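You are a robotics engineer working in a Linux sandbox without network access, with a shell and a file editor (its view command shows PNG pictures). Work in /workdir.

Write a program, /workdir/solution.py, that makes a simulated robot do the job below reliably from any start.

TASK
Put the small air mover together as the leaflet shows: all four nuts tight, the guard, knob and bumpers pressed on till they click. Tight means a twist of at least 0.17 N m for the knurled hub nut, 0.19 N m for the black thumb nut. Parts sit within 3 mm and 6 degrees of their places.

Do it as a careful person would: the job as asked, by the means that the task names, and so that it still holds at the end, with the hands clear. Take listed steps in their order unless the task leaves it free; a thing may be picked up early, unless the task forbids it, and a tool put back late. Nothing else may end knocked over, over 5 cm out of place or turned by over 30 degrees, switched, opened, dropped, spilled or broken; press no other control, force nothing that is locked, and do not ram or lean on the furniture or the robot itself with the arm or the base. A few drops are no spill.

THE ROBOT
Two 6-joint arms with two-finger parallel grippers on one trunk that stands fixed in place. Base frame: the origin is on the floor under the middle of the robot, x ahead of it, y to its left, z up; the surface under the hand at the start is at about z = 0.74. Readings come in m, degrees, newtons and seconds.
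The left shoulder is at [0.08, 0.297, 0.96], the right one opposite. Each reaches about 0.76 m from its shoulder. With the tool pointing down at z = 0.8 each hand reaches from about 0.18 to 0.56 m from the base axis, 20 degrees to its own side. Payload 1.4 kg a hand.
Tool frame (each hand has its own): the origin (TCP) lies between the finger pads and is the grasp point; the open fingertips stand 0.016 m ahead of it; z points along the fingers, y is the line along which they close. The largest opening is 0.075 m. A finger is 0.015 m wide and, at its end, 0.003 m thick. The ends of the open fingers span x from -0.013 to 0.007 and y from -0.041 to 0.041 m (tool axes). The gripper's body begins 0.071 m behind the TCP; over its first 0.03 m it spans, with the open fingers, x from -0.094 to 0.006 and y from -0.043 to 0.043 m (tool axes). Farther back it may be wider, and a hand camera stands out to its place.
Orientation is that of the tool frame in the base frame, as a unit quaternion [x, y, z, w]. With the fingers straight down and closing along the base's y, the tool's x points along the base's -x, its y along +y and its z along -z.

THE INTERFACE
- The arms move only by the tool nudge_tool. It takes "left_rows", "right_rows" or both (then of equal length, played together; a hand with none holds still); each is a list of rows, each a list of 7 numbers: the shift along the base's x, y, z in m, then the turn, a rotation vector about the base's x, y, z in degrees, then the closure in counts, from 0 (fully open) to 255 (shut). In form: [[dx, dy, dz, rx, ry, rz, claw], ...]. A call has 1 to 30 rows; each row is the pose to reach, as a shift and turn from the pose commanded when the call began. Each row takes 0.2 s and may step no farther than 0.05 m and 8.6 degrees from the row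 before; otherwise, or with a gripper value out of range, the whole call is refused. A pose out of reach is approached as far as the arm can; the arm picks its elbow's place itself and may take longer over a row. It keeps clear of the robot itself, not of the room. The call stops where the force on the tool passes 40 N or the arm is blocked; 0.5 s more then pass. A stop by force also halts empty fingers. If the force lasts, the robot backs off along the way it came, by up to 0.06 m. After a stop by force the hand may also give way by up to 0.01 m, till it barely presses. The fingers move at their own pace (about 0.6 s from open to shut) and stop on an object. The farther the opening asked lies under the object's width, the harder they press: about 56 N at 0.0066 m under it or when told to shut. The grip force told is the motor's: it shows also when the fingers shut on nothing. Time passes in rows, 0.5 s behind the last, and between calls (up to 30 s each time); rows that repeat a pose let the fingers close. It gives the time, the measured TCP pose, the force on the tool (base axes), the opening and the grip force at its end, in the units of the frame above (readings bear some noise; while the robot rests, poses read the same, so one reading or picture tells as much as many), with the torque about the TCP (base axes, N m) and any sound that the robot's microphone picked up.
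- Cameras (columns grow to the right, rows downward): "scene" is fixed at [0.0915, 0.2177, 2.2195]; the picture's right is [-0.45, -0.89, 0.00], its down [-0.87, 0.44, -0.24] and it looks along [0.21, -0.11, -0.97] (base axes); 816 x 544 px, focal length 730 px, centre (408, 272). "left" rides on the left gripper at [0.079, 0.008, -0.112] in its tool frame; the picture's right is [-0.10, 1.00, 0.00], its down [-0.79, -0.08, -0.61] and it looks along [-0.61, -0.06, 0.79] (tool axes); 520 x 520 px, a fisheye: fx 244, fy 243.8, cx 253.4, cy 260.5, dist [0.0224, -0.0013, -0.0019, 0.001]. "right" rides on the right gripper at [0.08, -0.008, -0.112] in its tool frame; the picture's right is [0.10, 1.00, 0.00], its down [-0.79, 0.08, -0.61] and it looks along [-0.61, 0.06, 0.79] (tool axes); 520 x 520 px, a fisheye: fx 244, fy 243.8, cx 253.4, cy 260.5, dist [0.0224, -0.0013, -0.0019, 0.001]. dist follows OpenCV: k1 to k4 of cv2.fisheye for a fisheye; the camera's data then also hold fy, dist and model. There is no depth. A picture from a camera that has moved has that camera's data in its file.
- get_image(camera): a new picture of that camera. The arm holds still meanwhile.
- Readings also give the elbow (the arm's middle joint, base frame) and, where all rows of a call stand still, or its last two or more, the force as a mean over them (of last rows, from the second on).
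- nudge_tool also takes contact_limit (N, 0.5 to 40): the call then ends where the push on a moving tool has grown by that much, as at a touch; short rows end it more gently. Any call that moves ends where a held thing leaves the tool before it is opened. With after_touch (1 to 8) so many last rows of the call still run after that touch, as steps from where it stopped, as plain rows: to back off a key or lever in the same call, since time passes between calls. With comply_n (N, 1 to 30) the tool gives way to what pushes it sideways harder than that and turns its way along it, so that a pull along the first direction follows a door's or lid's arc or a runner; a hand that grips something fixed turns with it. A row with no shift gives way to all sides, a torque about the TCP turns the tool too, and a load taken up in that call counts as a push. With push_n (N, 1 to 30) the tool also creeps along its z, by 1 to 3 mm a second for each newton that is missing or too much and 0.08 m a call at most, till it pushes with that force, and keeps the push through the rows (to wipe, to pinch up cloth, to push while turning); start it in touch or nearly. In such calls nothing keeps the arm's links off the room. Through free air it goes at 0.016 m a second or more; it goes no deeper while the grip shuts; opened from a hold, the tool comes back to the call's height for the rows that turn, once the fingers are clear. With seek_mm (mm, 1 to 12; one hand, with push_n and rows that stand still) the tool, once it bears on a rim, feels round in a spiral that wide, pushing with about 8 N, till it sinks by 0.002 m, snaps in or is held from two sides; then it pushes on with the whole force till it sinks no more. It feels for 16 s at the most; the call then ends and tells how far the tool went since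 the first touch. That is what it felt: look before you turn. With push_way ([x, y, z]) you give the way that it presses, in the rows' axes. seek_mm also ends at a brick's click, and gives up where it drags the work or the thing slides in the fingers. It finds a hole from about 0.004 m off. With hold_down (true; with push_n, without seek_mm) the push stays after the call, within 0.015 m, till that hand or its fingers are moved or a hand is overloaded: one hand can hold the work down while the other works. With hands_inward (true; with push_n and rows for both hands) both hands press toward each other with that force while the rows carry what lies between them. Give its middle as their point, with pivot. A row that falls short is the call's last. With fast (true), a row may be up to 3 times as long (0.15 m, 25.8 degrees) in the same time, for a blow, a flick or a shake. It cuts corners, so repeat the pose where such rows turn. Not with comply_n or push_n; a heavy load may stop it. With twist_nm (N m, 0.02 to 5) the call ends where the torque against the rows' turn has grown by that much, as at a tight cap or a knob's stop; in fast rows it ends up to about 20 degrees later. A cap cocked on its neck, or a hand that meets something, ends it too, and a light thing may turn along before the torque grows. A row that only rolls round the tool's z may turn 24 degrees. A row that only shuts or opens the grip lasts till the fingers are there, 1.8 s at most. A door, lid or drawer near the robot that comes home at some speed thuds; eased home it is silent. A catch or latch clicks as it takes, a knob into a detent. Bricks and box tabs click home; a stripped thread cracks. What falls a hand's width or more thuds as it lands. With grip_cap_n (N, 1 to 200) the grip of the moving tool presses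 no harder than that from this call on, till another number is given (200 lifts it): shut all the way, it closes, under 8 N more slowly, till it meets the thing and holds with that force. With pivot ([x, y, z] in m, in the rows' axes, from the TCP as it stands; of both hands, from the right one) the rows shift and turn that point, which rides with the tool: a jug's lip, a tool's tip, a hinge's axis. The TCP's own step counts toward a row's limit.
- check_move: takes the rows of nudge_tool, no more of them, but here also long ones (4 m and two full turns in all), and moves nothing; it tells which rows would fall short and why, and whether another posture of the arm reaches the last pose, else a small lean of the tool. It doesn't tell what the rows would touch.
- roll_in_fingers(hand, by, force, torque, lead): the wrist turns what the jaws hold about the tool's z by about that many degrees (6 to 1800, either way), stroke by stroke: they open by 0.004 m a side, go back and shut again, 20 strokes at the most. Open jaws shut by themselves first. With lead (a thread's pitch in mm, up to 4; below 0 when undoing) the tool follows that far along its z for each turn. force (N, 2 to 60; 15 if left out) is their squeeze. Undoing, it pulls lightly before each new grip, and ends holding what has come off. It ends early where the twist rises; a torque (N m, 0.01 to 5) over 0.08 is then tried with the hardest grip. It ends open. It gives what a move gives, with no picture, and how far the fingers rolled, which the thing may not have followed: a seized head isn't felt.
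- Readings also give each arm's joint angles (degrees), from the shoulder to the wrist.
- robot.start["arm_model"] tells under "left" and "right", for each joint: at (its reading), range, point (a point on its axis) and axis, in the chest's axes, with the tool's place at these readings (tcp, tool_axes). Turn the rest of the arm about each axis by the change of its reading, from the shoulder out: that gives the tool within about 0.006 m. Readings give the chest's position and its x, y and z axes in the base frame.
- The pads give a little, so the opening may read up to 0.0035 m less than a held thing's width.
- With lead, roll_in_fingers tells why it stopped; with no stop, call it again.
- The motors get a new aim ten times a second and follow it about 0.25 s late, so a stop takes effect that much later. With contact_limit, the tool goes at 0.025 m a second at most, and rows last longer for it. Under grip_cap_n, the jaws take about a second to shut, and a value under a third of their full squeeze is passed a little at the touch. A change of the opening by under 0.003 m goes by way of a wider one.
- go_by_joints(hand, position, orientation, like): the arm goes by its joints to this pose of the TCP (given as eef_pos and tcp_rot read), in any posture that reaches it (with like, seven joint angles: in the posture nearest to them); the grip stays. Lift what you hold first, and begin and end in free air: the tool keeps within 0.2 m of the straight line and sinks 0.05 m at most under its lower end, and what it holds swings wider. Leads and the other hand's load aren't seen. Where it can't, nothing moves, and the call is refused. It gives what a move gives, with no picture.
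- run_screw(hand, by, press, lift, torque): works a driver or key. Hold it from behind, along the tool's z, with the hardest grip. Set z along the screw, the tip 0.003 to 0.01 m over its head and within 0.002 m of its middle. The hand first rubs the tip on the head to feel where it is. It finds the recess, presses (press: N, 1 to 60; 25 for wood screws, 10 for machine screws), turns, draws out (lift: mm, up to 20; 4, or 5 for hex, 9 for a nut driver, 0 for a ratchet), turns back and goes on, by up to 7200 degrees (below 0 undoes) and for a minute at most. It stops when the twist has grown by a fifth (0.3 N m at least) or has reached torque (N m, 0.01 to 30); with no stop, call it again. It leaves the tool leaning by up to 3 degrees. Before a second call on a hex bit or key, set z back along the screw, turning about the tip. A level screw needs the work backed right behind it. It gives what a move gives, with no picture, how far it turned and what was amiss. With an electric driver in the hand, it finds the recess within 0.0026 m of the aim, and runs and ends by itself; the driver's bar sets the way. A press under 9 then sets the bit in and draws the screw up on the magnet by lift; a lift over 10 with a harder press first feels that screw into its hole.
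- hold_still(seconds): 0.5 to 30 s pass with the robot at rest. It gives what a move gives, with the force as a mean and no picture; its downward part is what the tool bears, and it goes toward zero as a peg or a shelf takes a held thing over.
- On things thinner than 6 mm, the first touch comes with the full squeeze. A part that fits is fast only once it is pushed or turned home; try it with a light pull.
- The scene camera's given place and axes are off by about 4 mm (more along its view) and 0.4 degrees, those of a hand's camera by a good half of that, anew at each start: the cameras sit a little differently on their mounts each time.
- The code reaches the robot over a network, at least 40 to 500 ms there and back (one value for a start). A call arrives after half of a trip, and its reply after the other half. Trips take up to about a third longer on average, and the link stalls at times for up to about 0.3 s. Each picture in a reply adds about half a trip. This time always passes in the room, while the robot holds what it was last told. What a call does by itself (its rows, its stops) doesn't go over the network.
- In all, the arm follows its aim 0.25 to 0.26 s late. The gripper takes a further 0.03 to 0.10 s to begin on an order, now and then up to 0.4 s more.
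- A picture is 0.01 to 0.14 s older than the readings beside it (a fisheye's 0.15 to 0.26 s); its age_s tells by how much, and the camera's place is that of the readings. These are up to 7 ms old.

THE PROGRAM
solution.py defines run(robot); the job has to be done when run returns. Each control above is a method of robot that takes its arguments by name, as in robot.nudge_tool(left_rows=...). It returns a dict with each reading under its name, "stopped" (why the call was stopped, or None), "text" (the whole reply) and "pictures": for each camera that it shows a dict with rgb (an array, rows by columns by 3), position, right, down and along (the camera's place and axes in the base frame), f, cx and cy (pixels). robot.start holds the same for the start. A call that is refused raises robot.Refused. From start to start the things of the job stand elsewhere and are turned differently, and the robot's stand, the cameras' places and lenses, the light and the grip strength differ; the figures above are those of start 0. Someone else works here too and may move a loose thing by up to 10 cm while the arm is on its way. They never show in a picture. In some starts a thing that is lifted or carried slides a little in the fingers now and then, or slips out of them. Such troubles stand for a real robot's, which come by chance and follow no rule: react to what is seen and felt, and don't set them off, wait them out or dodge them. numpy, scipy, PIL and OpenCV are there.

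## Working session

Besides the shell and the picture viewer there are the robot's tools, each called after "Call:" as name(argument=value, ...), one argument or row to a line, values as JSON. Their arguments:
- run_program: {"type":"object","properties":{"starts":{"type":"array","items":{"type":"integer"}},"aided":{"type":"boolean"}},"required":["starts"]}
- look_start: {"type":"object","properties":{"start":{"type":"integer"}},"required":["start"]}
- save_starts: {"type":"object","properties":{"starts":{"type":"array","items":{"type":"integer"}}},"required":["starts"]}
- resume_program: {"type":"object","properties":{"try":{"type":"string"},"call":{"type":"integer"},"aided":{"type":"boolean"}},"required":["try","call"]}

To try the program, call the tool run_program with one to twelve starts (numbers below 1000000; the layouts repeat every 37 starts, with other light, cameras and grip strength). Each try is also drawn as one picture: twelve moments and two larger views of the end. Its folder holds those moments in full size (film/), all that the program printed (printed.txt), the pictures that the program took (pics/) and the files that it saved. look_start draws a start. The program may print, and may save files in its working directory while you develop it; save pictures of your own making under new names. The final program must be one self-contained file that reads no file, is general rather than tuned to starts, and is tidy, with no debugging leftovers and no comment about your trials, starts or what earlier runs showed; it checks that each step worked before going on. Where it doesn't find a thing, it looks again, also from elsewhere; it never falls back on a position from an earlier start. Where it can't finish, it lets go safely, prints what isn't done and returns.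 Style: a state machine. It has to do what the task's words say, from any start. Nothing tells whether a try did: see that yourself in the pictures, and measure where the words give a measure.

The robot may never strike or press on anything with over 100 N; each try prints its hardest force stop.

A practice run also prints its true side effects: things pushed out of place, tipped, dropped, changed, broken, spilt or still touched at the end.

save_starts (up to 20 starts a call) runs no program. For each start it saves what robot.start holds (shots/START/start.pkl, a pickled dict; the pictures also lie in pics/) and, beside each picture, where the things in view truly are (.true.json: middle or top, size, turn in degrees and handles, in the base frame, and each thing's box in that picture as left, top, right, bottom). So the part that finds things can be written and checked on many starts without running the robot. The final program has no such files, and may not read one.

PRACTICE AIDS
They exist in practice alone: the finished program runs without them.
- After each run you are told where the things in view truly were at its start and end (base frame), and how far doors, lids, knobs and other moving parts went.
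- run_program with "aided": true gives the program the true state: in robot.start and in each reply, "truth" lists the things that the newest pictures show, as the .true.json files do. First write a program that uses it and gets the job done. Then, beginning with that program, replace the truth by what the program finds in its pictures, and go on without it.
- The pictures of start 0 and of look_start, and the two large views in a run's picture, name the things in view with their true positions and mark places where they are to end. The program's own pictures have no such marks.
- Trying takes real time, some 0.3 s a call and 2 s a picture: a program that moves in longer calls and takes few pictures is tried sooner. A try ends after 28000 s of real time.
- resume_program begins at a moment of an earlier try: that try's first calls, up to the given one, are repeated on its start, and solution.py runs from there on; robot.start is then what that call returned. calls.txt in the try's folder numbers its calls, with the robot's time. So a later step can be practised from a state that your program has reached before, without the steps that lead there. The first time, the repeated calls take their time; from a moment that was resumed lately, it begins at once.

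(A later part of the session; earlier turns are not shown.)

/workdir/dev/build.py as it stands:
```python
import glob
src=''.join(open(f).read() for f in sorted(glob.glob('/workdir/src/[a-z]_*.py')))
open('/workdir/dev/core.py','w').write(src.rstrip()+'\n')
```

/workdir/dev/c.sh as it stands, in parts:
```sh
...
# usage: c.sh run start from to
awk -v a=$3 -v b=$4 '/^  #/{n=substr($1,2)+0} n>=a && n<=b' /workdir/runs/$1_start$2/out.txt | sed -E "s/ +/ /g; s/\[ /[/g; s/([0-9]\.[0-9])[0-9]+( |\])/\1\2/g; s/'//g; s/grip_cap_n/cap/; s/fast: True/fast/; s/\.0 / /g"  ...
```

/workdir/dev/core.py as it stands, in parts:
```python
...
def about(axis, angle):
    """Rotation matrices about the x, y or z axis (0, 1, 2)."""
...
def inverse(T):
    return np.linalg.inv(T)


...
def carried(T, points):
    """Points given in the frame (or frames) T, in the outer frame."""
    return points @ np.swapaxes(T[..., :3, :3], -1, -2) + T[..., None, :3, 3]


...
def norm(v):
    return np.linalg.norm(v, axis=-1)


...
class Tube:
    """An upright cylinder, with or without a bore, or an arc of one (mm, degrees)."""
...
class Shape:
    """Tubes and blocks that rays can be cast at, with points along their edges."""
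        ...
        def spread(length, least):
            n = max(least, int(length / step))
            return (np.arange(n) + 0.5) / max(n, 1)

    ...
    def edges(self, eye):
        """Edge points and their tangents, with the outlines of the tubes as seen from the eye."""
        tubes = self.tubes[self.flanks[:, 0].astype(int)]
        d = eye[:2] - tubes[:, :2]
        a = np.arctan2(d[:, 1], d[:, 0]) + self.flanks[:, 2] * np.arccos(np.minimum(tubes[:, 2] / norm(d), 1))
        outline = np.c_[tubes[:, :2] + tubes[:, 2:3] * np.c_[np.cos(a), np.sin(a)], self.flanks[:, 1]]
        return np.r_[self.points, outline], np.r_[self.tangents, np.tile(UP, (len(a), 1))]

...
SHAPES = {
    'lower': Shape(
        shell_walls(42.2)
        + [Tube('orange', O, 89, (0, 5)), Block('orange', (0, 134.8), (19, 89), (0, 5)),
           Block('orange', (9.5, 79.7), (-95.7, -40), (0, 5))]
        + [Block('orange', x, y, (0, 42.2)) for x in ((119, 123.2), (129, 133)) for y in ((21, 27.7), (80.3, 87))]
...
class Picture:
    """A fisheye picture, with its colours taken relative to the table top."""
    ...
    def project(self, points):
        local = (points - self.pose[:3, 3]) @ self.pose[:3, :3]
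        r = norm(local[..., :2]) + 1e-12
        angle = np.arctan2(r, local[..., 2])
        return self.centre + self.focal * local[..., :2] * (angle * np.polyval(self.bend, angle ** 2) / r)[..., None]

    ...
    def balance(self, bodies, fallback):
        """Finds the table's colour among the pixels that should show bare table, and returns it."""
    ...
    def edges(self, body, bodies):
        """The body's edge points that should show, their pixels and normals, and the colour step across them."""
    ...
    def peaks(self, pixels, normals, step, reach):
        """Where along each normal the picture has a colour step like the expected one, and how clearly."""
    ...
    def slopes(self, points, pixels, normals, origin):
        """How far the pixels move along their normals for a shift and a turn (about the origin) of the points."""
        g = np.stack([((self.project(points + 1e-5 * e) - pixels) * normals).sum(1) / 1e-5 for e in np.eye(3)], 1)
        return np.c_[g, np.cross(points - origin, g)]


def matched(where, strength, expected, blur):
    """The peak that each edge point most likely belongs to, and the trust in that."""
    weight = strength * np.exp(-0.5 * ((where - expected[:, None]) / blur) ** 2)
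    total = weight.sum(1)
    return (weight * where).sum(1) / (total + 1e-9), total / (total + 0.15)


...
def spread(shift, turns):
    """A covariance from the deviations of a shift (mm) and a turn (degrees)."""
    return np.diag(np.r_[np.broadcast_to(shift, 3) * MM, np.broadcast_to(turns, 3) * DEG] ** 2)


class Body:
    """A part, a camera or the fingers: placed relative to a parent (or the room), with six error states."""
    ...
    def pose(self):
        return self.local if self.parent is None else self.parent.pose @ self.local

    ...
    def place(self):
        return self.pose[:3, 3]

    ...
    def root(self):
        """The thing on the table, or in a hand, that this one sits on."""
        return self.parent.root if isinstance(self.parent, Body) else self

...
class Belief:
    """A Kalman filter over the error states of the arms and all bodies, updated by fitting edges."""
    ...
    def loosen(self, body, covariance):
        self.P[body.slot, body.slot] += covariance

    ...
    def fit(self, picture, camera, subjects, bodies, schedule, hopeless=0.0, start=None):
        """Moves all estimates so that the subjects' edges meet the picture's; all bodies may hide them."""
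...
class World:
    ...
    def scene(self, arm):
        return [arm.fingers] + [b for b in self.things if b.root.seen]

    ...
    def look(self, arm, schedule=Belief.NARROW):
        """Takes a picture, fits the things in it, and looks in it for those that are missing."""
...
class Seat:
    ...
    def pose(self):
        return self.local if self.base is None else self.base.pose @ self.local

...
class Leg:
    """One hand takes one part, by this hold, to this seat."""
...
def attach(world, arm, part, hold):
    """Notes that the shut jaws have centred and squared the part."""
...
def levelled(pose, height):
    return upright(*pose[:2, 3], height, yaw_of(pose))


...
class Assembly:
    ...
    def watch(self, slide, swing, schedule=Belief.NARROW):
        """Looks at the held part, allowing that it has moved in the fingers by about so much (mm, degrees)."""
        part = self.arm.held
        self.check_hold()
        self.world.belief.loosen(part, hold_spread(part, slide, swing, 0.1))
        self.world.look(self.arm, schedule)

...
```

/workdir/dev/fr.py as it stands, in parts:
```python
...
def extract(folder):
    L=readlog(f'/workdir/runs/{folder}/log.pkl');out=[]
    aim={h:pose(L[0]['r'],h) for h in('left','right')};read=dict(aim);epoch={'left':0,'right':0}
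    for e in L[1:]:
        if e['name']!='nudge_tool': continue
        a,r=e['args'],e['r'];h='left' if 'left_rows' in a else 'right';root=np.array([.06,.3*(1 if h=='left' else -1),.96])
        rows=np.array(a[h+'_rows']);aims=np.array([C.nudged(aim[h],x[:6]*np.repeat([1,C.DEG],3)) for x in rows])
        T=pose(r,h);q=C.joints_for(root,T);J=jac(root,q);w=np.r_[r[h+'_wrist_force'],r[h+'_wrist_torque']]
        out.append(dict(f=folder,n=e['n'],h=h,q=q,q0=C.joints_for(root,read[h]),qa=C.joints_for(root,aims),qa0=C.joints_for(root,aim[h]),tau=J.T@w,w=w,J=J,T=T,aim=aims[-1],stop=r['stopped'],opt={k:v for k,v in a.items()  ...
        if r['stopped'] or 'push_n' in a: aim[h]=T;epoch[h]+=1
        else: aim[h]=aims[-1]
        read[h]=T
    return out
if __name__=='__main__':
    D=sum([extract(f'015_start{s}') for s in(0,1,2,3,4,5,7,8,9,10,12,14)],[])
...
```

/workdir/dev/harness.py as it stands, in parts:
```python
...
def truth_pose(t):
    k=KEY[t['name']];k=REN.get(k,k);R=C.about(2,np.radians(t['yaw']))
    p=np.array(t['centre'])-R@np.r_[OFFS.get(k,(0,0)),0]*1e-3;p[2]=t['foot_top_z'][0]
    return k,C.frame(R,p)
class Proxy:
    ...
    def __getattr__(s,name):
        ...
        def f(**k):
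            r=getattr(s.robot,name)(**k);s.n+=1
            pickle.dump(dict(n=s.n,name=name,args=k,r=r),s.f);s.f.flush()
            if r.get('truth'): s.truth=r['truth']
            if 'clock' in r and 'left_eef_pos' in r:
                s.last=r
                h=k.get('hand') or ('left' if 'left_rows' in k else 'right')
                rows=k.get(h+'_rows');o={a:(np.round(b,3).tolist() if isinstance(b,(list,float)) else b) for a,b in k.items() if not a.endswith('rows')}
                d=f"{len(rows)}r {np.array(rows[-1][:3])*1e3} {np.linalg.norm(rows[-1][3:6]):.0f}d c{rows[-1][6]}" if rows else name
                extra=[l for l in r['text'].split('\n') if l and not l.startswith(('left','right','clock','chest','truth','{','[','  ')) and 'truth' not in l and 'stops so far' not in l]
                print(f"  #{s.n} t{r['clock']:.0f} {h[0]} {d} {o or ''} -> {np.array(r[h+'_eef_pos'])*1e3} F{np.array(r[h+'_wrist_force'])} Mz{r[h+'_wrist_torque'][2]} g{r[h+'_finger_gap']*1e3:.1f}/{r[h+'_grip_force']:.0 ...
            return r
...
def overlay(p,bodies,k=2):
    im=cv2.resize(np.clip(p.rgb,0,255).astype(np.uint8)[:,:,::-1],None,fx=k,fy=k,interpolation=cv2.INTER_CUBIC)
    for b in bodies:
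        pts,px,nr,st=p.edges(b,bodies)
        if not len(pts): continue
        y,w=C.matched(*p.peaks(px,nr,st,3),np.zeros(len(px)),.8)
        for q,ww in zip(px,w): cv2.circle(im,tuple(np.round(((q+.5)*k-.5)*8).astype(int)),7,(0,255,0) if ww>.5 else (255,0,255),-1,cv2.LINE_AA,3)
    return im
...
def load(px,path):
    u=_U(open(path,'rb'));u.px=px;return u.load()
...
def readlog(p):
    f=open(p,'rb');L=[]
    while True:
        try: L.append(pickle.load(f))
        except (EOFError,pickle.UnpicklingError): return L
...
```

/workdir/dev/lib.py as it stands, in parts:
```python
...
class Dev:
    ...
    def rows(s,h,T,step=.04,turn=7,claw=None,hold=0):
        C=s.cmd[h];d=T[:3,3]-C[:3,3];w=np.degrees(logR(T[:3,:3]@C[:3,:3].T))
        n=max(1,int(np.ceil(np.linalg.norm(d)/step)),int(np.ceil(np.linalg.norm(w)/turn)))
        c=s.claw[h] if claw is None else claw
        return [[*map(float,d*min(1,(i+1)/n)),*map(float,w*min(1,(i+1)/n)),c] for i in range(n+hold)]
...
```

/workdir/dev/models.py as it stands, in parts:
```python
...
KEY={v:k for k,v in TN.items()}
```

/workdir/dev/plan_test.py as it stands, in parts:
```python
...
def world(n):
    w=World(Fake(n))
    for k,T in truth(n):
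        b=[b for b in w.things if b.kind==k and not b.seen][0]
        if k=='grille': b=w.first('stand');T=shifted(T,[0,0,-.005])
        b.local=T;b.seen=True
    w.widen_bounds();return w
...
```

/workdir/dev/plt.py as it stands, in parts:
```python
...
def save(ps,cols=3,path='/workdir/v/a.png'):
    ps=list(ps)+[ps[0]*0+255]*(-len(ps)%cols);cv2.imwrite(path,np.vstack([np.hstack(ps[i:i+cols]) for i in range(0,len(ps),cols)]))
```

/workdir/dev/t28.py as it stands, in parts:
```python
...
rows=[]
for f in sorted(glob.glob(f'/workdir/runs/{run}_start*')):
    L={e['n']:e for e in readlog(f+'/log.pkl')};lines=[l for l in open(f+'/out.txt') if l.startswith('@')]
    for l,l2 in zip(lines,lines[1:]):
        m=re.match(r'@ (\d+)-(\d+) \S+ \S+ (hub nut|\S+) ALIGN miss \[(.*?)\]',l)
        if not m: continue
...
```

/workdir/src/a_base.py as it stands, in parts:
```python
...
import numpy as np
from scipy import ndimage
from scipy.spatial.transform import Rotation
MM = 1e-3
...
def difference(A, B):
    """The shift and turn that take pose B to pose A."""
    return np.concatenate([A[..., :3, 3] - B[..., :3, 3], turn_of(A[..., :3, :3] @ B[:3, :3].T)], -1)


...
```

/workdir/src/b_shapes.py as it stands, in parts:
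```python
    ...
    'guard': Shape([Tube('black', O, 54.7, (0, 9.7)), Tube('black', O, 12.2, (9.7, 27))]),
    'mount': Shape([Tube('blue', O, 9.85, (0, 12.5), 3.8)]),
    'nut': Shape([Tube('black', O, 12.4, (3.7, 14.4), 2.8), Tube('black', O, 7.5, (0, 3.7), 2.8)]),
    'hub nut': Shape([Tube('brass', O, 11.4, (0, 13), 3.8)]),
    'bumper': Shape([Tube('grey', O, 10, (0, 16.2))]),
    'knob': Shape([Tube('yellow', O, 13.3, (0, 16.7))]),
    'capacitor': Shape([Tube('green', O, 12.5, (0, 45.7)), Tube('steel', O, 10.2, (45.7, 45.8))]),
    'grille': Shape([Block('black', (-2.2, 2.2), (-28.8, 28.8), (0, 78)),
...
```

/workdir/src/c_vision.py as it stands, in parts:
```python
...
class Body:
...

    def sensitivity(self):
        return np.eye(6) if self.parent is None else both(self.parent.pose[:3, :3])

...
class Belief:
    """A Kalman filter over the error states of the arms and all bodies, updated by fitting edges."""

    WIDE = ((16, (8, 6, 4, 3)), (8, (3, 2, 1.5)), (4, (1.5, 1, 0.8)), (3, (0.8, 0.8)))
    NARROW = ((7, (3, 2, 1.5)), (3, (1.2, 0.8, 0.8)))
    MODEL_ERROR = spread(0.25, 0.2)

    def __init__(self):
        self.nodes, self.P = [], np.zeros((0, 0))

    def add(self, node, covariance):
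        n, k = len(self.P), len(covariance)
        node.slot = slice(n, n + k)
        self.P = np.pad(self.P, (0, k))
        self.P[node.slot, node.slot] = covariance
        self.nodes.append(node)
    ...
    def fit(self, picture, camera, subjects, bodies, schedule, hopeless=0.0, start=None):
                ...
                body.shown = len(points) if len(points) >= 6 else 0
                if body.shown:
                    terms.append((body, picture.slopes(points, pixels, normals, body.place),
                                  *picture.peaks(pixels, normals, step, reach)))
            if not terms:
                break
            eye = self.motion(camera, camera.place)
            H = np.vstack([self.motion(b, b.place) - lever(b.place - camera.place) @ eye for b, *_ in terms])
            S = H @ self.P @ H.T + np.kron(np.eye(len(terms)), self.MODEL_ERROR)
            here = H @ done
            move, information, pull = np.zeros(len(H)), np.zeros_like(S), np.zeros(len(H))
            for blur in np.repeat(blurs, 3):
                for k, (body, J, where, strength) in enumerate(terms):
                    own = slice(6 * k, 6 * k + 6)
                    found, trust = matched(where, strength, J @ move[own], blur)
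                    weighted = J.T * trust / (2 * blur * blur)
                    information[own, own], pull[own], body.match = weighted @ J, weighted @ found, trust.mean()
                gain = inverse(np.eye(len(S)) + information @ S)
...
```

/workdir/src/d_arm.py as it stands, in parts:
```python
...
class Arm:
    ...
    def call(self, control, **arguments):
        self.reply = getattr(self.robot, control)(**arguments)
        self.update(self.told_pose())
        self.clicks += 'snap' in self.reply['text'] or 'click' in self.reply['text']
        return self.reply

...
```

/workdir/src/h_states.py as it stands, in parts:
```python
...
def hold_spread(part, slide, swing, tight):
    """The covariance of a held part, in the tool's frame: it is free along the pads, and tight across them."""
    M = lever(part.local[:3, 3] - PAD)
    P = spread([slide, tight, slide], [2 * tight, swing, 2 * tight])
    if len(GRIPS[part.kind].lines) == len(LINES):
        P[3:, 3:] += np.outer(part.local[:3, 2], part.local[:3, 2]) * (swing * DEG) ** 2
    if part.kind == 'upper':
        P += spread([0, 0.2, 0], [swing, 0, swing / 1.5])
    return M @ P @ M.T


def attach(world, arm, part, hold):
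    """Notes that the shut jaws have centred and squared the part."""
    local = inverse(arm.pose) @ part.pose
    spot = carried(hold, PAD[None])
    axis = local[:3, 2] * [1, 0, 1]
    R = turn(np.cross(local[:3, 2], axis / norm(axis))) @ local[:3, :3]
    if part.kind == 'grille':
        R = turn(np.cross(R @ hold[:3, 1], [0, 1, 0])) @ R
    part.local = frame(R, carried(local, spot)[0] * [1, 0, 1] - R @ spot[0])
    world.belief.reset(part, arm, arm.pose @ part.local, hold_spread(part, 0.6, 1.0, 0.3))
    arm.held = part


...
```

View /workdir/v/a.png

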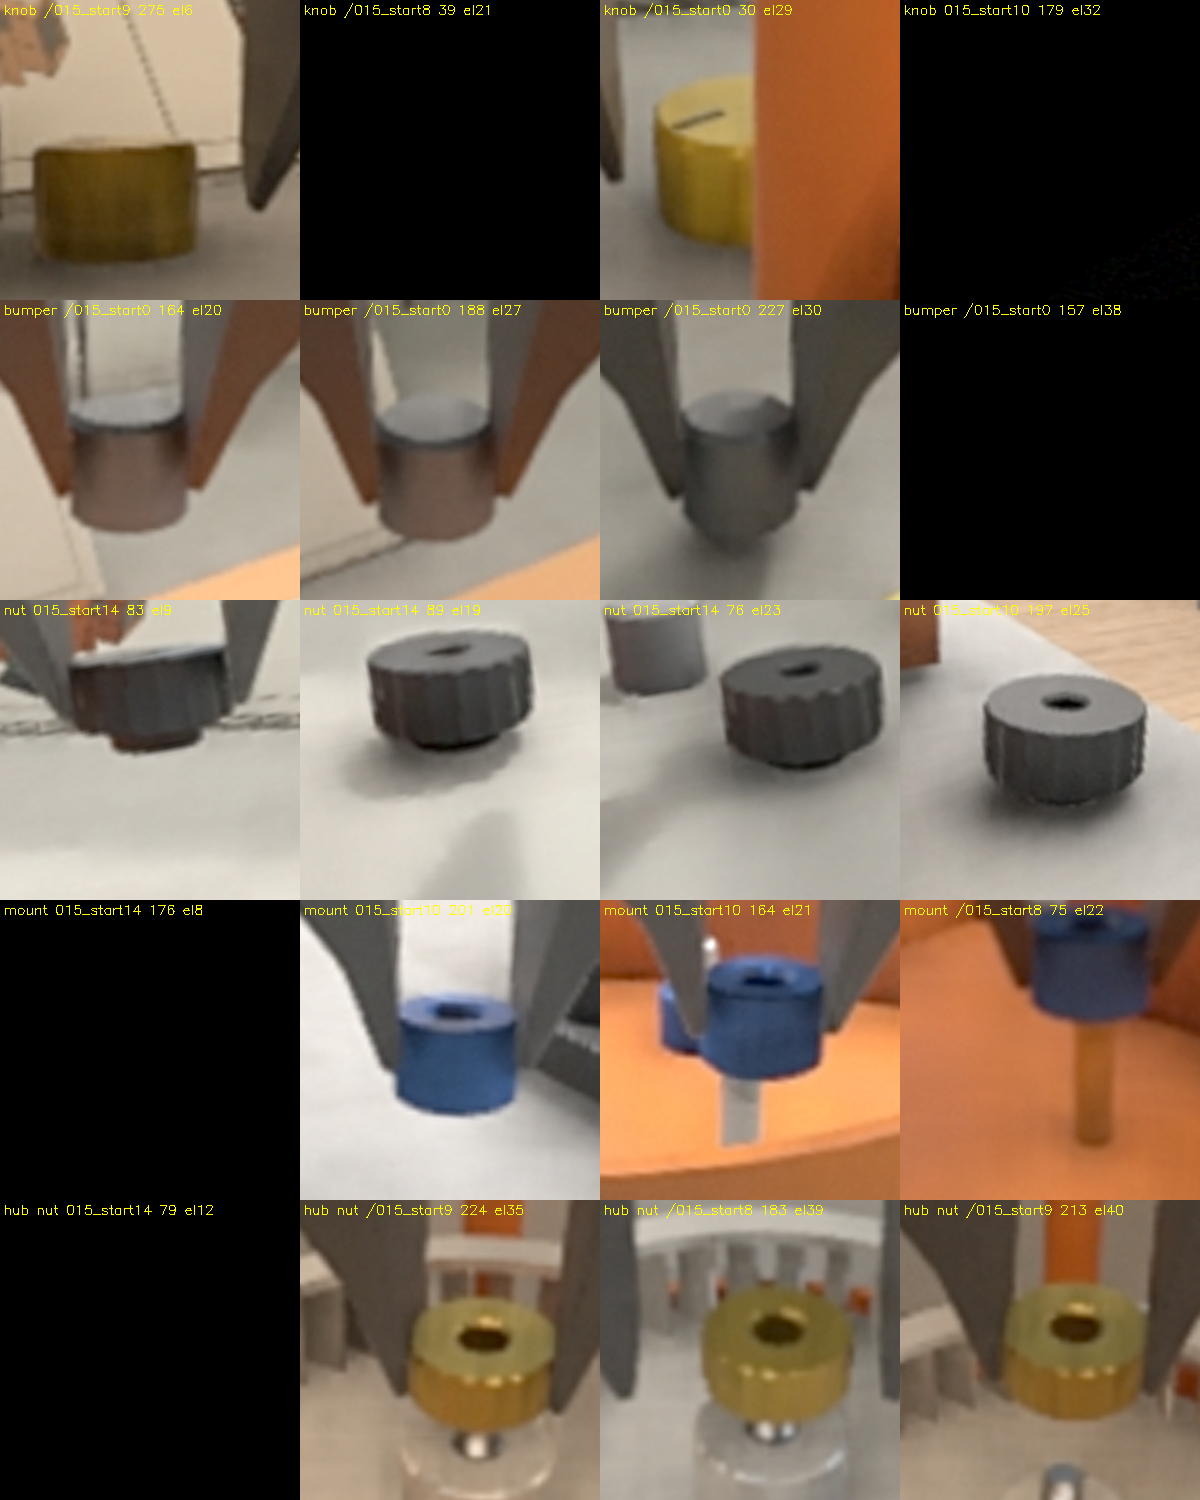

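```bash
cd /workdir/dev; cat > cal.py <<'E'
from harness import *
import glob
obs=[]
for f in sorted(glob.glob('/workdir/runs/015_start*')):
    L={e['n']:e for e in readlog(f+'/log.pkl')}
    for sp in sorted(glob.glob(f+'/snap/*.pkl')):
        n=int(sp[-8:-4]);e=L.get(n)
        if not e or e['name']!='get_image': continue
        A,st=load(None,sp);W=A.world;arm=[a for a in W.arms if a.name==e['args']['camera']][0]
        if not A.shell.seen or A.shell.shown<60 or C.norm(A.shell.place-arm.camera.place)>.3: continue
        p=C.Picture(e['r']['pictures'][arm.name]);p.pose=arm.camera.pose;bodies=W.scene(arm);p.balance(bodies,arm.grey)
        big=[b for b in bodies if b.root is A.shell and b.kind in('lower','upper')]
        W.belief.loosen(A.shell,C.spread(1,.5));W.belief.fit(p,arm.camera,big,bodies,C.Belief.NARROW)
        th=[(t,*truth_pose(t)) for t in e['r']['truth'] if t['name'] in KEY];low=[X for t,k,X in th if k=='lower']
        for b in bodies:
            if b.kind in('mount','bumper','hub nut','nut','knob','capacitor','motor','impeller','guard') and C.norm(b.place-arm.camera.place)<.22 and b.shown>=20 and b.root.parent is None:
                X=C.inverse(A.shell.pose)@b.pose;seat=[s for s in A.seats if s.part is b]
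                if b.parent is None: z=0
                elif not seat: continue
                else: z=dict(mount=7,bumper=92,knob=34,capacitor=16,motor=21,impeller=49,guard=99,nut=92 if seat[0].done else 98).get(b.kind,72 if seat[0].done else 79)*1e-3
                if seat and seat[0].fastening=='screw' and not seat[0].done and seat[0].turned: continue
                X=C.levelled(X,z);S=None
                if seat: S=(C.inverse(A.shell.pose)@seat[0].pose)[:2,3]
                others=[(o.shape if o.kind=='fingers' else o.kind,o.pose) for o in bodies if o is not b and C.norm(o.place-arm.camera.place)<.45]
                obs.append(dict(kind=b.kind,f=f[-11:],n=n,data=e['r']['pictures'][arm.name],grey=arm.grey,cam=p.pose,shell=A.shell.pose,X=X,S=S,others=others))
    print(f,len(obs),flush=True)
pickle.dump(obs,open('/workdir/tmp/cal.pkl','wb'))
import collections;print(collections.Counter((o['kind'],o['S'] is not None) for o in obs))
E
export OMP_NUM_THREADS=1 OPENBLAS_NUM_THREADS=1; time python cal.py | tail -1
```

```text
Counter({('mount', True): 27, ('nut', True): 18, ('nut', False): 16, ('bumper', False): 10, ('impeller', True): 10, ('knob', False): 9, ('guard', True): 8, ('bumper', True): 7, ('motor', True): 7, ('mount', False): 4, ('hub nut', True): 4, ('knob', True): 4, ('motor', False): 2, ('capacitor', False): 2, ('hub nut', False): 2, ('capacitor', True): 2, ('impeller', False): 1, ('guard', False): 1})
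real	0m23.419s
user	0m21.478s
sys	0m1.624s
```

```bash
cd /workdir/dev; cat > cal2.py <<'E'
from harness import *
import plt
from core import Tube,Shape,O
obs=pickle.load(open('/workdir/tmp/cal.pkl','rb'))
M={'mount':(lambda r,z0,z1,b:[Tube('blue',O,r,(z0,z1),b)],[9.9,0.3,13.5,3.8]),
 'bumper':(lambda r,z0,z1:[Tube('grey',O,r,(z0,z1))],[10,.3,17]),
 'hub nut':(lambda r,z0,z1,b:[Tube('brass',O,r,(z0,z1),b),Tube('brass',O,7,(0,z0),b)],[11.8,4,14,4]),
 'nut':(lambda r,z0,z1,b:[Tube('black',O,r,(z0,z1),b),Tube('black',O,7.5,(0,z0),b)],[12.5,3.7,14.7,2.8]),
 'knob':(lambda r,z0,z1:[Tube('yellow',O,r,(z0,z1))],[13.5,.3,17.5]),
 'capacitor':(lambda r,z0,z1:[Tube('green',O,r,(z0,z1)),Tube('steel',O,10.2,(z1,z1+.1))],[12.7,.3,45.8])}
ims=[]
for kind,(mk,x) in M.items():
    S=[o for o in obs if o['kind']==kind];x=np.array(x,float)
    for o in S:
        p=o['p']=C.Picture(o['data']);p.pose=o['cam'];p.colour=(p.rgb/o['grey']).astype(np.float32)
        o['B']=[C.Body('x',C.SHAPES[k] if isinstance(k,str) else k,None,T) for k,T in o['others']]
    for it,blur in enumerate([2,1.5,1,1,.8,.8,.8]):
        sh=Shape(mk(*x),2e-3);rows=[]
        for j,o in enumerate(S):
            p=o['p'];b=C.Body(kind,sh,None,o['shell']@o['X']);pts,px,nr,st=p.edges(b,o['B']+[b])
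            if len(pts)<10: continue
            y,w=C.matched(*p.peaks(px,nr,st,4),np.zeros(len(px)),blur);g=p.slopes(pts,px,nr,b.place)[:,:3]@b.pose[:3,:3]*1e-3
            l=C.carried(C.inverse(b.pose),pts)*1e3;r=C.norm(l[:,:2]);rad=(g[:,:2]*l[:,:2]).sum(1)/r
            J=np.zeros((len(pts),4+2*len(S)));J[:,0]=rad*(abs(r-x[0])<.01);J[:,1]=g[:,2]*(abs(l[:,2]-x[1])<.01)*(abs(r-x[0])<.01);J[:,2]=g[:,2]*(abs(l[:,2]-x[2])<.15)
            if len(x)>3: J[:,3]=rad*(abs(r-x[3])<.01)
            J[:,4+2*j:6+2*j]=g[:,:2]@o['X'][:2,:2].T;rows.append((J*np.sqrt(w)[:,None],y*np.sqrt(w)));o['m']=w.mean()
            if it==6 and j%max(1,len(S)//3)==0 and sum(i[0]==kind for i in ims)<3:
                c=(p.project(b.place[None]+[0,0,.008])[0]*4).astype(int);ims.append((kind,cv2.getRectSubPix(overlay(p,o['B']+[b],4),(210,210),tuple(map(float,c)))[::-1,::-1]))
        J,y=[np.concatenate(a) for a in zip(*rows)];H=J.T@J+.05*np.eye(J.shape[1]);d=np.linalg.solve(H,J.T@y)*1.3
        x+=d[:len(x)]
        for j,o in enumerate(S): o['X'][:2,3]+=d[4+2*j:6+2*j]*1e-3
    off=[]
    for o in S:
        if o['S'] is not None:
            v=(C.inverse(o['shell'])@o['cam'])[:2,3];v=o['S']-v;v/=C.norm(v);dd=(o['X'][:2,3]-o['S'])*1e3;off.append([dd@v,dd@[-v[1],v[0]]])
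    print(kind,len(S),x,'sd',np.sqrt(np.diag(np.linalg.inv(H))[:len(x)])*.5,'match',np.mean([o.get('m',0) for o in S]).round(2),'seated off along/side',np.mean(off,0),np.std(off,0))
plt.save([np.ascontiguousarray(i[1]) for i in ims],6)
E
python cal2.py
```

```text
mount 31 [ 9.96 -1.91 11.03  4.87] sd [0.02 0.24 0.21 0.02] match 0.82 seated off along/side [1.15 0.06] [0.8  0.21]
bumper 17 [ 9.78 -1.52 16.01] sd [0.03 0.23 0.17] match 0.79 seated off along/side [ 0.58 -0.08] [0.71 0.26]
hub nut 6 [11.74  4.76 13.01  4.13] sd [0.04 0.17 0.13 0.05] match 0.74 seated off along/side [-0.8  -0.44] [0.61 0.85]
nut 34 [12.48  3.65 14.01  3.19] sd [0.01 0.1  0.09 0.02] match 0.79 seated off along/side [-0.71  0.27] [0.84 0.3 ]
knob 13 [13.33 -3.77 13.99] sd [0.03 0.33 0.15] match 0.78 seated off along/side [ 1.61 -0.2 ] [0.58 0.08]
capacitor 4 [12.86 -1.   44.44] sd [0.03 0.88 0.14] match 0.82 seated off along/side [0.31 0.02] [0.09 0.16]
```

View /workdir/v/a.png

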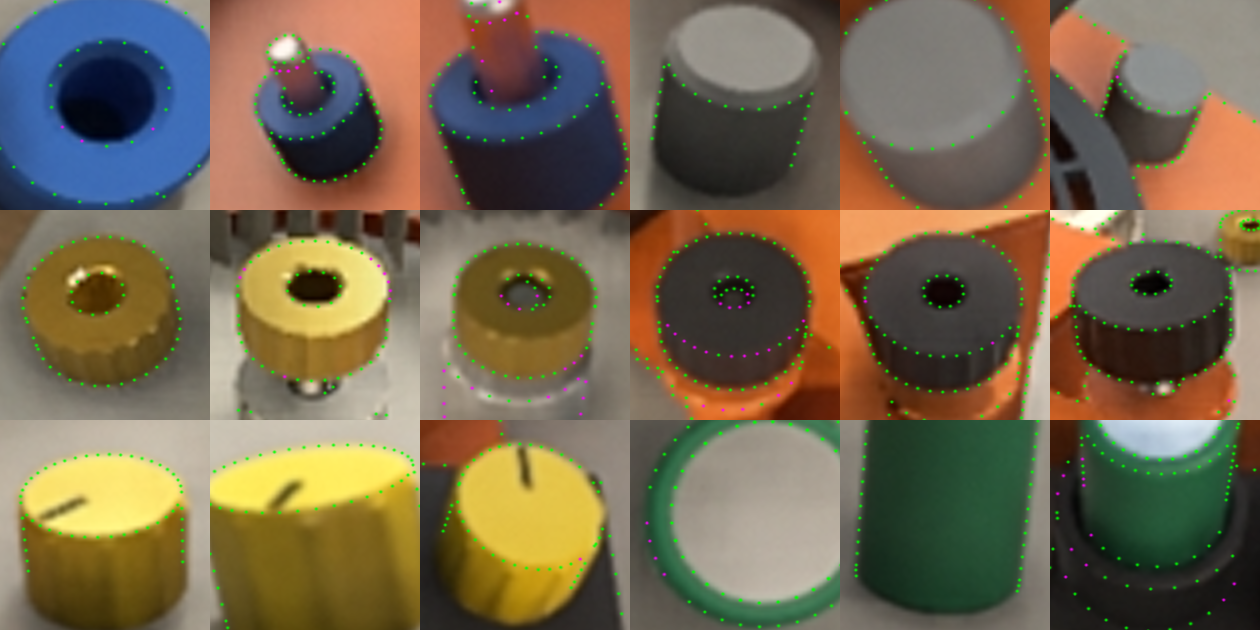

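```bash
cd /workdir/dev; cat > rp.py <<'E'
# tolerant replay of pick -> align sequences; prints the held part's error (est - true) relative to the shell
from harness import *
import glob,re
class Loose:
    class Refused(Exception): pass
    def __init__(s,L,n):
        s.L=L;s.k=n;s.lastr=[e for e in L[:n+1] if e['name']!='get_image'][-1]['r'];s.truth=None
    def nudge_tool(s,**k):
        e=s.L[s.k+1]
        if e['name']=='nudge_tool': s.k+=1;s.lastr=e['r']
        return s.lastr
    def get_image(s,camera):
        while s.L[s.k+1]['name']!='get_image': s.k+=1;s.lastr=s.L[s.k]['r']
        s.k+=1;s.truth=s.L[s.k]['r'].get('truth');return s.L[s.k]['r']
def cases(run,kinds):
    for f in sorted(glob.glob(f'/workdir/runs/{run}_start*')):
        lines=[l for l in open(f+'/out.txt') if l.startswith('@')];L=None
        for i,l in enumerate(lines):
            m=re.match(r'@ (\d+)-\d+ \S+ \S+ (hub nut|\S+) CHOOSE .* to seat',l)
            if m and m[2] in kinds and i+4<len(lines) and ' ALIGN miss' in lines[i+4]:
                L=L or readlog(f+'/log.pkl');yield f,L,int(m[1]),[int(re.match(r'@ \d+-(\d+)',x)[1]) for x in lines[i+1:i+5]]
def one(f,L,n,ends,verbose=False):
    R=Loose(L,n);A,st=load(R,f'{f}/snap/{n:04d}.pkl');B,_=load(R,f'{f}/snap/{ends[2]:04d}.pkl');W=A.world
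    for b in W.things: b.shape=C.SHAPES[b.kind]
    arm=W.arms[B.world.arms.index(B.arm)];part=W.things[B.world.things.index(B.leg.part)];seat=A.seats[B.seats.index(B.seat)];A.arm=arm;A.leg=C.Leg(arm,part,B.leg.hold,seat,0);A.seat=seat
    out=[];first=True
    while R.k<ends[3]:
        e=L[R.k+1]
        if e['name']=='nudge_tool':
            a=W.arms[0 if 'left_rows' in e['args'] else 1];a.claw=e['args'][a.name+'_rows'][-1][6];a.call('nudge_tool')
            if 'grip_cap_n' in e['args'] and not arm.held: A.held_gap=arm.gap;C.attach(W,arm,part,A.leg.hold);l0=part.local.copy()
        elif not arm.held: W.look(arm)
        else:
            A.watch(*((1.5,3,C.Belief.WIDE) if first else (.3,.7)));first=False
            th=[(t,*truth_pose(t)) for t in R.truth if t['name'] in KEY];low=[X for t,k,X in th if k=='lower'];c=[(C.norm(X[:3,3]-part.place),t) for t,k,X in th if k==part.kind]
            if not low or not c or min(x[0] for x in c)>.03: continue
            t=min(c,key=lambda c:c[0])[1];mid=np.array([[0,10.3e-3*(part.kind=='motor'),t['size'][2]/2 if 0 else HM[part.kind]/2e3]])
            # the seat's true place is known better than the shell's yaw: compare offsets from the seat
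            true=C.carried(A.shell.pose@C.inverse(low[0]),np.array([t['centre']]))[0];T=arm.pose;hd=C.about(2,np.arctan2(-T[0,1],T[1,1]))
            out.append(np.r_[(C.carried(T@l0,mid)[0]-true)@hd,(C.carried(part.pose,mid)[0]-true)@hd]*1e3)
            if len(out)==2: break
    return part.kind,np.degrees(np.arccos(-arm.pose[2,2])),np.array(out)
HM={'mount':14,'motor':63,'impeller':28,'capacitor':46,'hub nut':14,'guard':27,'knob':18,'nut':15,'bumper':18}
def report(run,kinds,verbose=True):
    rows=[]
    for f,L,n,ends in cases(run,kinds):
        k,tilt,o=one(f,L,n,ends)
        if len(o): rows.append((k,round(tilt),f[-2:],n,o))
    if verbose:
        for r in sorted(rows,key=lambda r:r[:2]): print(*r[:4],'attach',r[4][:,:3].mean(0).round(1),'looks',*r[4][:,3:].round(1))
    for k in kinds:
        for lo,hi in((0,25),(25,90)):
            X=np.array([np.r_[r[4][:,:3].mean(0),r[4][-1,3:]] for r in rows if r[0]==k and lo<=r[1]<hi])
            if len(X): print(k,lo,len(X),'mean',X.mean(0).round(1),'rms',np.sqrt((X**2).mean(0)).round(1))
if __name__=='__main__': report('015',sys.argv[1].split(','))
E
export OMP_NUM_THREADS=1 OPENBLAS_NUM_THREADS=1; time python rp.py 'mount,bumper,hub nut,nut' | sed -E 's/ +/ /g; s/\[ /[/g'
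```

```text
bumper 10 t4 152 attach [-0. 1.4 -0.7] looks [0.3 1.3 -0.3] [0.4 1.5 -0.1]
bumper 33 t0 206 attach [-3.6 0.7 -1.3] looks [-3.3 0.6 2.1] [-4.5 1. 1.4]
bumper 34 t0 179 attach [-0.9 0.4 -0.1] looks [-1.7 0.5 0.5] [-1.7 0.4 1.4]
bumper 42 t0 154 attach [-1.7 0.9 -1.3] looks [-2.1 1.4 0.7] [-2.8 0.9 0.2]
hub nut 7 t3 177 attach [-1. 0.7 -0.6] looks [-0.9 0.3 -0.5] [-0.4 1.3 -0.4]
hub nut 14 t8 139 attach [-0.1 -0.4 -1. ] looks [0.5 -0.7 -0.4] [1. -0.1 -0.6]
hub nut 18 t9 204 attach [0.1 0.1 -0.7] looks [0.5 0. -0.9] [-0.2 0.3 -0.8]
hub nut 19 t2 251 attach [2.5 -0.6 -1.6] looks [1.5 -0.7 -2.4] [2. -0.3 -2.3]
mount 1 t3 52 attach [-2.7 0.7 -0.9] looks [-1.4 1. -0.1] [-1.3 0.5 -0.3]
mount 8 t3 71 attach [-1. 0.5 -1.7] looks [-1.4 0.4 -0.5] [-1.2 0.6 -1. ]
mount 9 t2 163 attach [-2.3 -0.1 -1.6] looks [-0.1 0.1 -0.6] [-0.4 -0.3 -1.5]
mount 9 t3 117 attach [-3.5 0.7 -1.5] looks [-1.4 0.6 -0.1] [-1.7 0.7 -0.1]
mount 10 t9 112 attach [-1.1 0.4 -1. ] looks [-0.1 0.5 -0.1] [-1. 0.3 -0.7]
mount 11 t9 131 attach [0.4 0.8 -4.3] looks [0.8 0.7 -2.5] [1. 0.7 -2.1]
mount 18 10 88 attach [-2.4 -0.5 -0.8] looks [-1.4 -0.9 0.6] [-1.4 -0.5 0.6]
mount 19 10 125 attach [0.5 -0.6 -0.9] looks [0.2 -0.5 -0.8] [0.2 -0.9 -0.6]
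mount 19 t2 142 attach [-1. -0.1 -1.1] looks [-0.7 -0.2 -0.1] [-1.5 0.2 0.1]
mount 19 t9 91 attach [-1.8 1.3 -0.9] looks [-1.1 1.2 -0.4] [-1.4 1.3 -0.4]
mount 22 12 83 attach [-1.1 -0.7 -0.6] looks [-1.2 -0.6 0.7] [-1.8 -0.4 -0. ]
mount 31 t2 92 attach [-2.4 0.1 -0.4] looks [-2.3 0.2 1.2] [-2.7 0.5 1.5]
mount 31 t2 118 attach [-0.1 0.5 -1.2] looks [-0.7 0.4 0. ] [-2. 0.7 0.1]
mount 31 t8 43 attach [0.5 -0. -1.1] looks [-0.1 -0.2 0.1] [0.6 0.2 -0.4]
mount 37 10 145 attach [-0.6 -0.2 -0.9] looks [-1.2 -0. -0. ] [-1.4 -0. 0.5]
mount 37 t8 22 attach [0.2 0.1 -1.5] looks [-1.1 0.3 0.6] [-0.8 -0.1 0.8]
mount 38 t8 63 attach [-0.1 0.5 -2.3] looks [-0.3 0.7 -0.1] [-0.6 0.3 0. ]
mount 39 12 112 attach [-2.2 -0.3 -1.9] looks [-3. -0.1 0.2] [-3.7 -0. 0.6]
nut 1 14 259 attach [-1. 1.3 -1.5] looks [-0.2 1.4 -0.9] [-0.4 1.4 -1.2]
nut 9 t0 70 attach [-0.2 0.4 -1.9] looks [0.9 0.3 -1.6] [0.8 0.5 -1.8]
nut 9 14 91 attach [-0.6 -0.4 -0.2] looks [-0.4 -0.5 0.2] [0.2 -0.4 -1.1]
nut 19 t4 197 attach [-1.9 1. -0.9] looks [-1.5 0.8 -0.6] [-1.6 1.3 -1.1]
nut 20 t0 289 attach [-0.2 0.6 -0.8] looks [-0.1 0.4 -1.3] [-0.1 0.8 -0.5]
nut 30 t1 42 attach [-1.3 0.6 -0. ] looks [-0.9 0.6 0.3] [-0.9 0.8 -0.8]
nut 30 t1 180 attach [-2.8 0.9 -0.1] looks [-2.2 1.2 -0.4] [-2. 0.8 -0.9]
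nut 31 t4 62 attach [-2.6 1.1 -0.1] looks [-1.9 1.1 -0.6] [-1.3 1.1 -0.2]
mount 0 11 mean [-1.5 0.2 -1.4 -1. 0.2 -0.6] rms [1.9 0.7 1.7 1.3 0.7 0.9]
mount 25 7 mean [-0.7 0.1 -1.3 -1.5 0.2 0.4] rms [1.3 0.3 1.4 2. 0.4 0.7]
bumper 0 1 mean [-0. 1.4 -0.7 0.4 1.5 -0.1] rms [0. 1.4 0.7 0.4 1.5 0.1]
bumper 25 3 mean [-2.1 0.7 -0.9 -3. 0.8 1. ] rms [2.4 0.7 1.1 3.2 0.8 1.1]
hub nut 0 4 mean [0.4 -0. -1. 0.6 0.3 -1. ] rms [1.4 0.5 1.1 1.1 0.7 1.3]
nut 0 5 mean [-0.8 0.6 -1.1 -0.2 0.7 -1.1] rms [1. 0.8 1.2 0.8 1. 1.2]
nut 25 3 mean [-2.2 0.9 -0.1 -1.4 0.9 -0.7] rms [2.3 0.9 0.1 1.5 0.9 0.7]
real	1m36.545s
user	1m32.741s
sys	0m3.144s
```

```bash
cd /workdir; cp -r src src_v3; python - <<'E'
import re
def sub(f,a,b):
    s=open(f).read();assert a in s,(f,a);open(f,'w').write(s.replace(a,b))
sub('src/b_shapes.py',"Tube('blue', O, 9.85, (0, 12.5), 3.8)","Tube('blue', O, 9.95, (0.2, 13.2), 4.2)")
sub('src/b_shapes.py',"Tube('black', O, 12.4, (3.7, 14.4), 2.8), Tube('black', O, 7.5, (0, 3.7), 2.8)","Tube('black', O, 12.55, (4, 14.6), 3.1), Tube('black', O, 7.5, (0, 4), 3.1)")
sub('src/b_shapes.py',"[Tube('brass', O, 11.4, (0, 13), 3.8)]","[Tube('brass', O, 11.75, (4.6, 13.5), 4.1), Tube('brass', O, 7, (0, 4.6), 4.1)]")
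sub('src/b_shapes.py',"Tube('grey', O, 10, (0, 16.2))","Tube('grey', O, 9.95, (0.2, 17))")
sub('src/b_shapes.py',"Tube('yellow', O, 13.3, (0, 16.7))","Tube('yellow', O, 13.4, (0.2, 17.4))")
sub('src/b_shapes.py',"Tube('green', O, 12.5,","Tube('green', O, 12.8,")
sub('src/c_vision.py',"""    MODEL_ERROR = spread(0.25, 0.2)

""","""
""")
sub('src/c_vision.py',"""            S = H @ self.P @ H.T + np.kron(np.eye(len(terms)), self.MODEL_ERROR)
""","""            S = H @ self.P @ H.T + linalg.block_diag(*[b.model_error(camera.place) for b, *_ in terms])
""")
sub('src/c_vision.py',"""    def sensitivity(self):
        return np.eye(6) if self.parent is None else both""","""    def model_error(self, eye):
        \"\"\"What a fit cannot tell, as the model is not exact: above all, how far away a small thing is.\"\"\"
        depth = np.r_[self.place - eye, 0, 0, 0] * float(os.environ.get('DE',0.25)) * MM / self.shape.radius
        return spread(0.25, 0.2) + np.outer(depth, depth)

    def sensitivity(self):
        return np.eye(6) if self.parent is None else both""")
sub('src/a_base.py',"from scipy import ndimage","import os\nfrom scipy import linalg, ndimage")
sub('src/h_states.py',"""    P = spread([slide, tight, slide], [2 * tight, swing, 2 * tight])
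""","""    P = spread([float(os.environ.get('HS',0.3)) * slide, tight, float(os.environ.get('HS',0.3)) * slide], [2 * tight, swing, 2 * tight])
    P[:3, :3] += np.outer(part.local[:3, 2], part.local[:3, 2]) * (slide * MM) ** 2
""")
sub('src/h_states.py',"hold_spread(part, 0.6, 1.0, 0.3)","hold_spread(part, 1.5, 1.0, 0.3)")
E
cd dev; python build.py; sed -i "s/if __name__=='__main__': report('015',sys.argv\[1\].split(','))/if __name__=='__main__': report('015',sys.argv[1].split(','),len(sys.argv)>2)/" rp.py
export OMP_NUM_THREADS=1 OPENBLAS_NUM_THREADS=1
K='mount,bumper,hub nut,nut'
(DE=0.25 HS=0.3 python rp.py "$K" > ../tmp/r1; DE=0.0 HS=0.3 python rp.py "$K" > ../tmp/r3) & (DE=0.25 HS=0.8 python rp.py "$K" > ../tmp/r2;  DE=0.0 HS=0.8 python rp.py "$K" > ../tmp/r4); wait; tail -n 9 ../tmp/r[1-4] | sed -E 's/ +/ /g; s/\[ /[/g'
```

```text
==> ../tmp/r1 <==
mount 0 11 mean [-1.5 0.2 -1.7 -1.2 0.2 -0.7] rms [1.9 0.7 2. 1.6 0.6 1.2]
mount 25 7 mean [-0.6 0.1 -1.5 -0.6 0.2 -0.4] rms [1.2 0.3 1.7 1.3 0.3 0.7]
bumper 0 1 mean [-0.2 1.4 -0.7 0. 1.4 0.1] rms [0.2 1.4 0.7 0. 1.4 0.1]
bumper 25 3 mean [-1.9 0.7 -1.1 -2.4 0.7 0.4] rms [2.1 0.7 1.3 2.5 0.8 0.7]
hub nut 0 4 mean [-0.3 -0.1 -1.1 -0.3 0.2 -1.1] rms [0.5 0.5 1.2 0.4 0.7 1.2]
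nut 0 5 mean [-0.7 0.6 -1.3 -0.5 0.7 -0.9] rms [1. 0.8 1.4 0.9 0.9 1. ]
nut 25 3 mean [-2.1 0.9 -0.2 -1.9 0.9 -0.5] rms [2.3 0.9 0.2 2. 0.9 0.6]

==> ../tmp/r2 <==
mount 0 11 mean [-1.5 0.2 -1.7 -0.4 0.2 -1.5] rms [1.9 0.7 2. 1. 0.6 1.7]
mount 25 7 mean [-0.6 0.1 -1.5 -0.4 0.2 -0.5] rms [1.2 0.3 1.7 1.3 0.3 0.7]
bumper 0 1 mean [-0.2 1.4 -0.7 0.2 1.5 -0.1] rms [0.2 1.4 0.7 0.2 1.5 0.1]
bumper 25 3 mean [-1.9 0.7 -1.1 -2.7 0.7 0.6] rms [2.1 0.7 1.3 2.8 0.7 0.8]
hub nut 0 4 mean [-0.3 -0.1 -1.1 0. 0.2 -1.5] rms [0.5 0.5 1.2 0.3 0.7 1.5]
nut 0 5 mean [-0.7 0.6 -1.3 -0. 0.7 -1.5] rms [1. 0.8 1.4 0.7 0.9 1.5]
nut 25 3 mean [-2.1 0.9 -0.2 -1.3 0.9 -0.8] rms [2.3 0.9 0.2 1.4 0.9 0.9]

==> ../tmp/r3 <==
mount 0 11 mean [-1.3 0.2 -1.9 -0.8 0.2 -1.1] rms [1.8 0.7 2.1 1.3 0.6 1.4]
mount 25 7 mean [-0.4 0.1 -1.7 -0.4 0.2 -0.4] rms [1.2 0.3 1.8 1.3 0.3 0.7]
bumper 0 1 mean [0.1 1.4 -1.1 0.3 1.6 -0.4] rms [0.1 1.4 1.1 0.3 1.6 0.4]
bumper 25 3 mean [-1.8 0.7 -1.4 -2.3 0.7 0.4] rms [2. 0.8 1.5 2.5 0.8 0.6]
hub nut 0 4 mean [-0.3 -0.1 -1.2 -0.2 0.2 -1.3] rms [0.5 0.5 1.3 0.3 0.7 1.3]
nut 0 5 mean [-0.7 0.6 -1.3 -0.4 0.7 -1.1] rms [0.9 0.8 1.5 0.8 0.9 1.2]
nut 25 3 mean [-1.9 0.9 -0.4 -1.6 0.9 -0.7] rms [2. 0.9 0.4 1.7 0.9 0.8]

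==> ../tmp/r4 <==
mount 0 11 mean [-1.3 0.2 -1.9 0. 0.2 -2. ] rms [1.8 0.7 2.1 0.9 0.6 2.1]
mount 25 7 mean [-0.4 0.1 -1.7 -0.4 0.2 -0.5] rms [1.2 0.3 1.8 1.5 0.3 0.7]
bumper 0 1 mean [0.1 1.4 -1.1 0.4 1.6 -0.5] rms [0.1 1.4 1.1 0.4 1.6 0.5]
bumper 25 3 mean [-1.8 0.7 -1.4 -2.7 0.8 0.6] rms [2. 0.8 1.5 2.9 0.8 0.7]
hub nut 0 4 mean [-0.3 -0.1 -1.2 0.3 0.2 -1.7] rms [0.5 0.5 1.3 0.4 0.7 1.8]
nut 0 5 mean [-0.7 0.6 -1.3 0.2 0.7 -1.7] rms [0.9 0.8 1.5 0.7 0.9 1.8]
nut 25 3 mean [-1.9 0.9 -0.3 -0.9 0.9 -1.1] rms [2. 0.9 0.4 1. 0.9 1.1]
```

```bash
cd /workdir; sed -i "s/float(os.environ.get('DE',0.25))/0.25/" src/c_vision.py; sed -i "s/float(os.environ.get('HS',0.3)) \* slide/slide \/ 2/g" src/h_states.py; sed -i '/^import os$/d' src/a_base.py; cd dev; python build.py; cat > t30.py <<'E'
import pickle,numpy as np,plt,core as C
from scipy.optimize import least_squares
np.set_printoptions(precision=2,suppress=True,linewidth=200)
D=pickle.load(open('/workdir/tmp/fr.pkl','rb'))
P=[i for i in range(2,len(D)) if D[i-2]['f']==D[i]['f'] and D[i-2]['h']==D[i-1]['h']==D[i]['h'] and D[i]['st']=='ALIGN' and not any(D[i-k]['stop'] or D[i-k]['opt'] for k in(0,1,2))]
def res(x,P):
    out=[]
    for i in P:
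        b=D[i];lag=np.radians(abs(x));q=D[i-2]['qa0'].copy();s=[]
        for d in D[i-2:i+1]:
            for a in d['qa']: q=np.clip(q,a-lag,a+lag)
            s.append(q-d['qa'][-1])
        e=[C.difference(d['T'],d['aim']) for d in D[i-1:i+1]]
        r=e[1]-e[0]-b['J']@(s[2]-s[1]);R=C.about(2,b['q'][0]);out.append(np.r_[r[:3]@R*1e3,r[3:]@R*57.3*2])
    return np.array(out)
def fit(P,name):
    o=least_squares(lambda x:res(x,P).ravel(),np.r_[.05,.3,.1,.45,.45,.5],diff_step=.03,loss='soft_l1',f_scale=1.5)
    print(name,len(P),abs(o.x),'res',res(o.x,P).std(0)/[1,1,1,2,2,2],'none',res(0*o.x,P).std(0)[:3]);return o.x
x=fit(P,'all');deg=np.degrees
fit([i for i in P if deg(D[i]['q'][2])<52],'elbow<52');fit([i for i in P if 52<deg(D[i]['q'][2])<70],'elbow 52-70');fit([i for i in P if deg(D[i]['q'][2])>70],'elbow>70')
t=lambda i:deg(np.arccos(-D[i]['T'][2,2]))
fit([i for i in P if t(i)<14],'tilt<14');fit([i for i in P if 14<t(i)<27],'tilt 14-27');fit([i for i in P if t(i)>27],'tilt>27')
for f in sorted({d['f'] for d in D}):
    S=[i for i in P if D[i]['f']==f]
    if len(S)>18: fit(S,f)
rest=lambda d:np.allclose(d['qa'][-1],d['qa'][-2]) if len(d['qa'])>1 else False
fit([i for i in P if rest(D[i]) and not rest(D[i-1])],'rest after none');fit([i for i in P if not rest(D[i])],'no rest')
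E
python t30.py
```

```text
all 302 [0.01 0.27 0.09 0.51 0.51 0.52] res [1.78 0.66 1.7  0.15 0.39 0.15] none [3.24 0.84 2.99]
elbow<52 59 [0.01 0.22 0.05 0.52 0.19 0.82] res [1.07 0.52 1.79 0.11 0.27 0.09] none [3.74 0.59 3.19]
elbow 52-70 126 [0.   0.25 0.06 0.51 0.48 0.52] res [2.03 0.59 1.61 0.16 0.43 0.13] none [3.87 0.81 3.2 ]
elbow>70 117 [0.01 0.3  0.12 0.43 0.6  0.53] res [1.67 0.73 1.61 0.16 0.38 0.18] none [1.97 0.98 2.64]
tilt<14 88 [0.01 0.22 0.05 0.49 0.37 3.14] res [1.2  0.49 1.27 0.13 0.29 0.13] none [3.28 0.71 2.02]
tilt 14-27 98 [0.01 0.31 0.1  0.49 0.69 0.41] res [1.77 0.66 1.38 0.14 0.4  0.15] none [2.99 0.82 3.13]
tilt>27 116 [0.   0.25 0.11 0.56 0.48 0.54] res [2.08 0.76 2.09 0.17 0.45 0.16] none [3.4  0.95 3.46]
015_start0 33 [0.   0.24 0.17 0.74 0.58 0.33] res [2.92 0.68 1.62 0.12 0.61 0.13] none [4.46 0.83 3.1 ]
015_start1 28 [0.01 0.11 0.06 0.49 0.37 0.5 ] res [0.9  0.32 1.24 0.1  0.29 0.08] none [3.03 0.37 2.  ]
015_start10 24 [0.   0.06 0.01 0.54 0.49 0.55] res [1.25 0.67 1.7  0.18 0.33 0.12] none [3.21 0.91 2.94]
015_start2 19 [0.02 0.3  0.1  0.46 0.27 0.57] res [0.89 0.39 0.83 0.1  0.22 0.1 ] none [2.31 0.59 3.03]
015_start3 33 [0.01 0.26 0.02 0.47 0.42 1.14] res [1.1  0.44 1.06 0.13 0.24 0.08] none [3.79 0.68 2.4 ]
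015_start5 28 [0.01 0.39 0.28 0.38 0.35 0.52] res [1.91 0.72 1.6  0.24 0.42 0.19] none [2.12 0.72 3.63]
015_start8 29 [0.02 0.15 0.06 0.58 0.32 0.37] res [1.4  0.64 1.63 0.1  0.27 0.11] none [3.   0.66 2.21]
015_start9 47 [0.   0.3  0.13 0.63 0.24 0.54] res [1.21 0.74 1.24 0.14 0.25 0.15] none [2.89 0.88 2.99]
rest after none 142 [0.   0.25 0.08 0.48 0.23 0.5 ] res [1.87 0.55 1.64 0.11 0.4  0.14] none [3.07 0.55 2.68]
no rest 160 [0.01 0.28 0.09 0.53 0.53 0.53] res [1.63 0.75 1.68 0.18 0.36 0.15] none [3.34 1.04 3.19]
```

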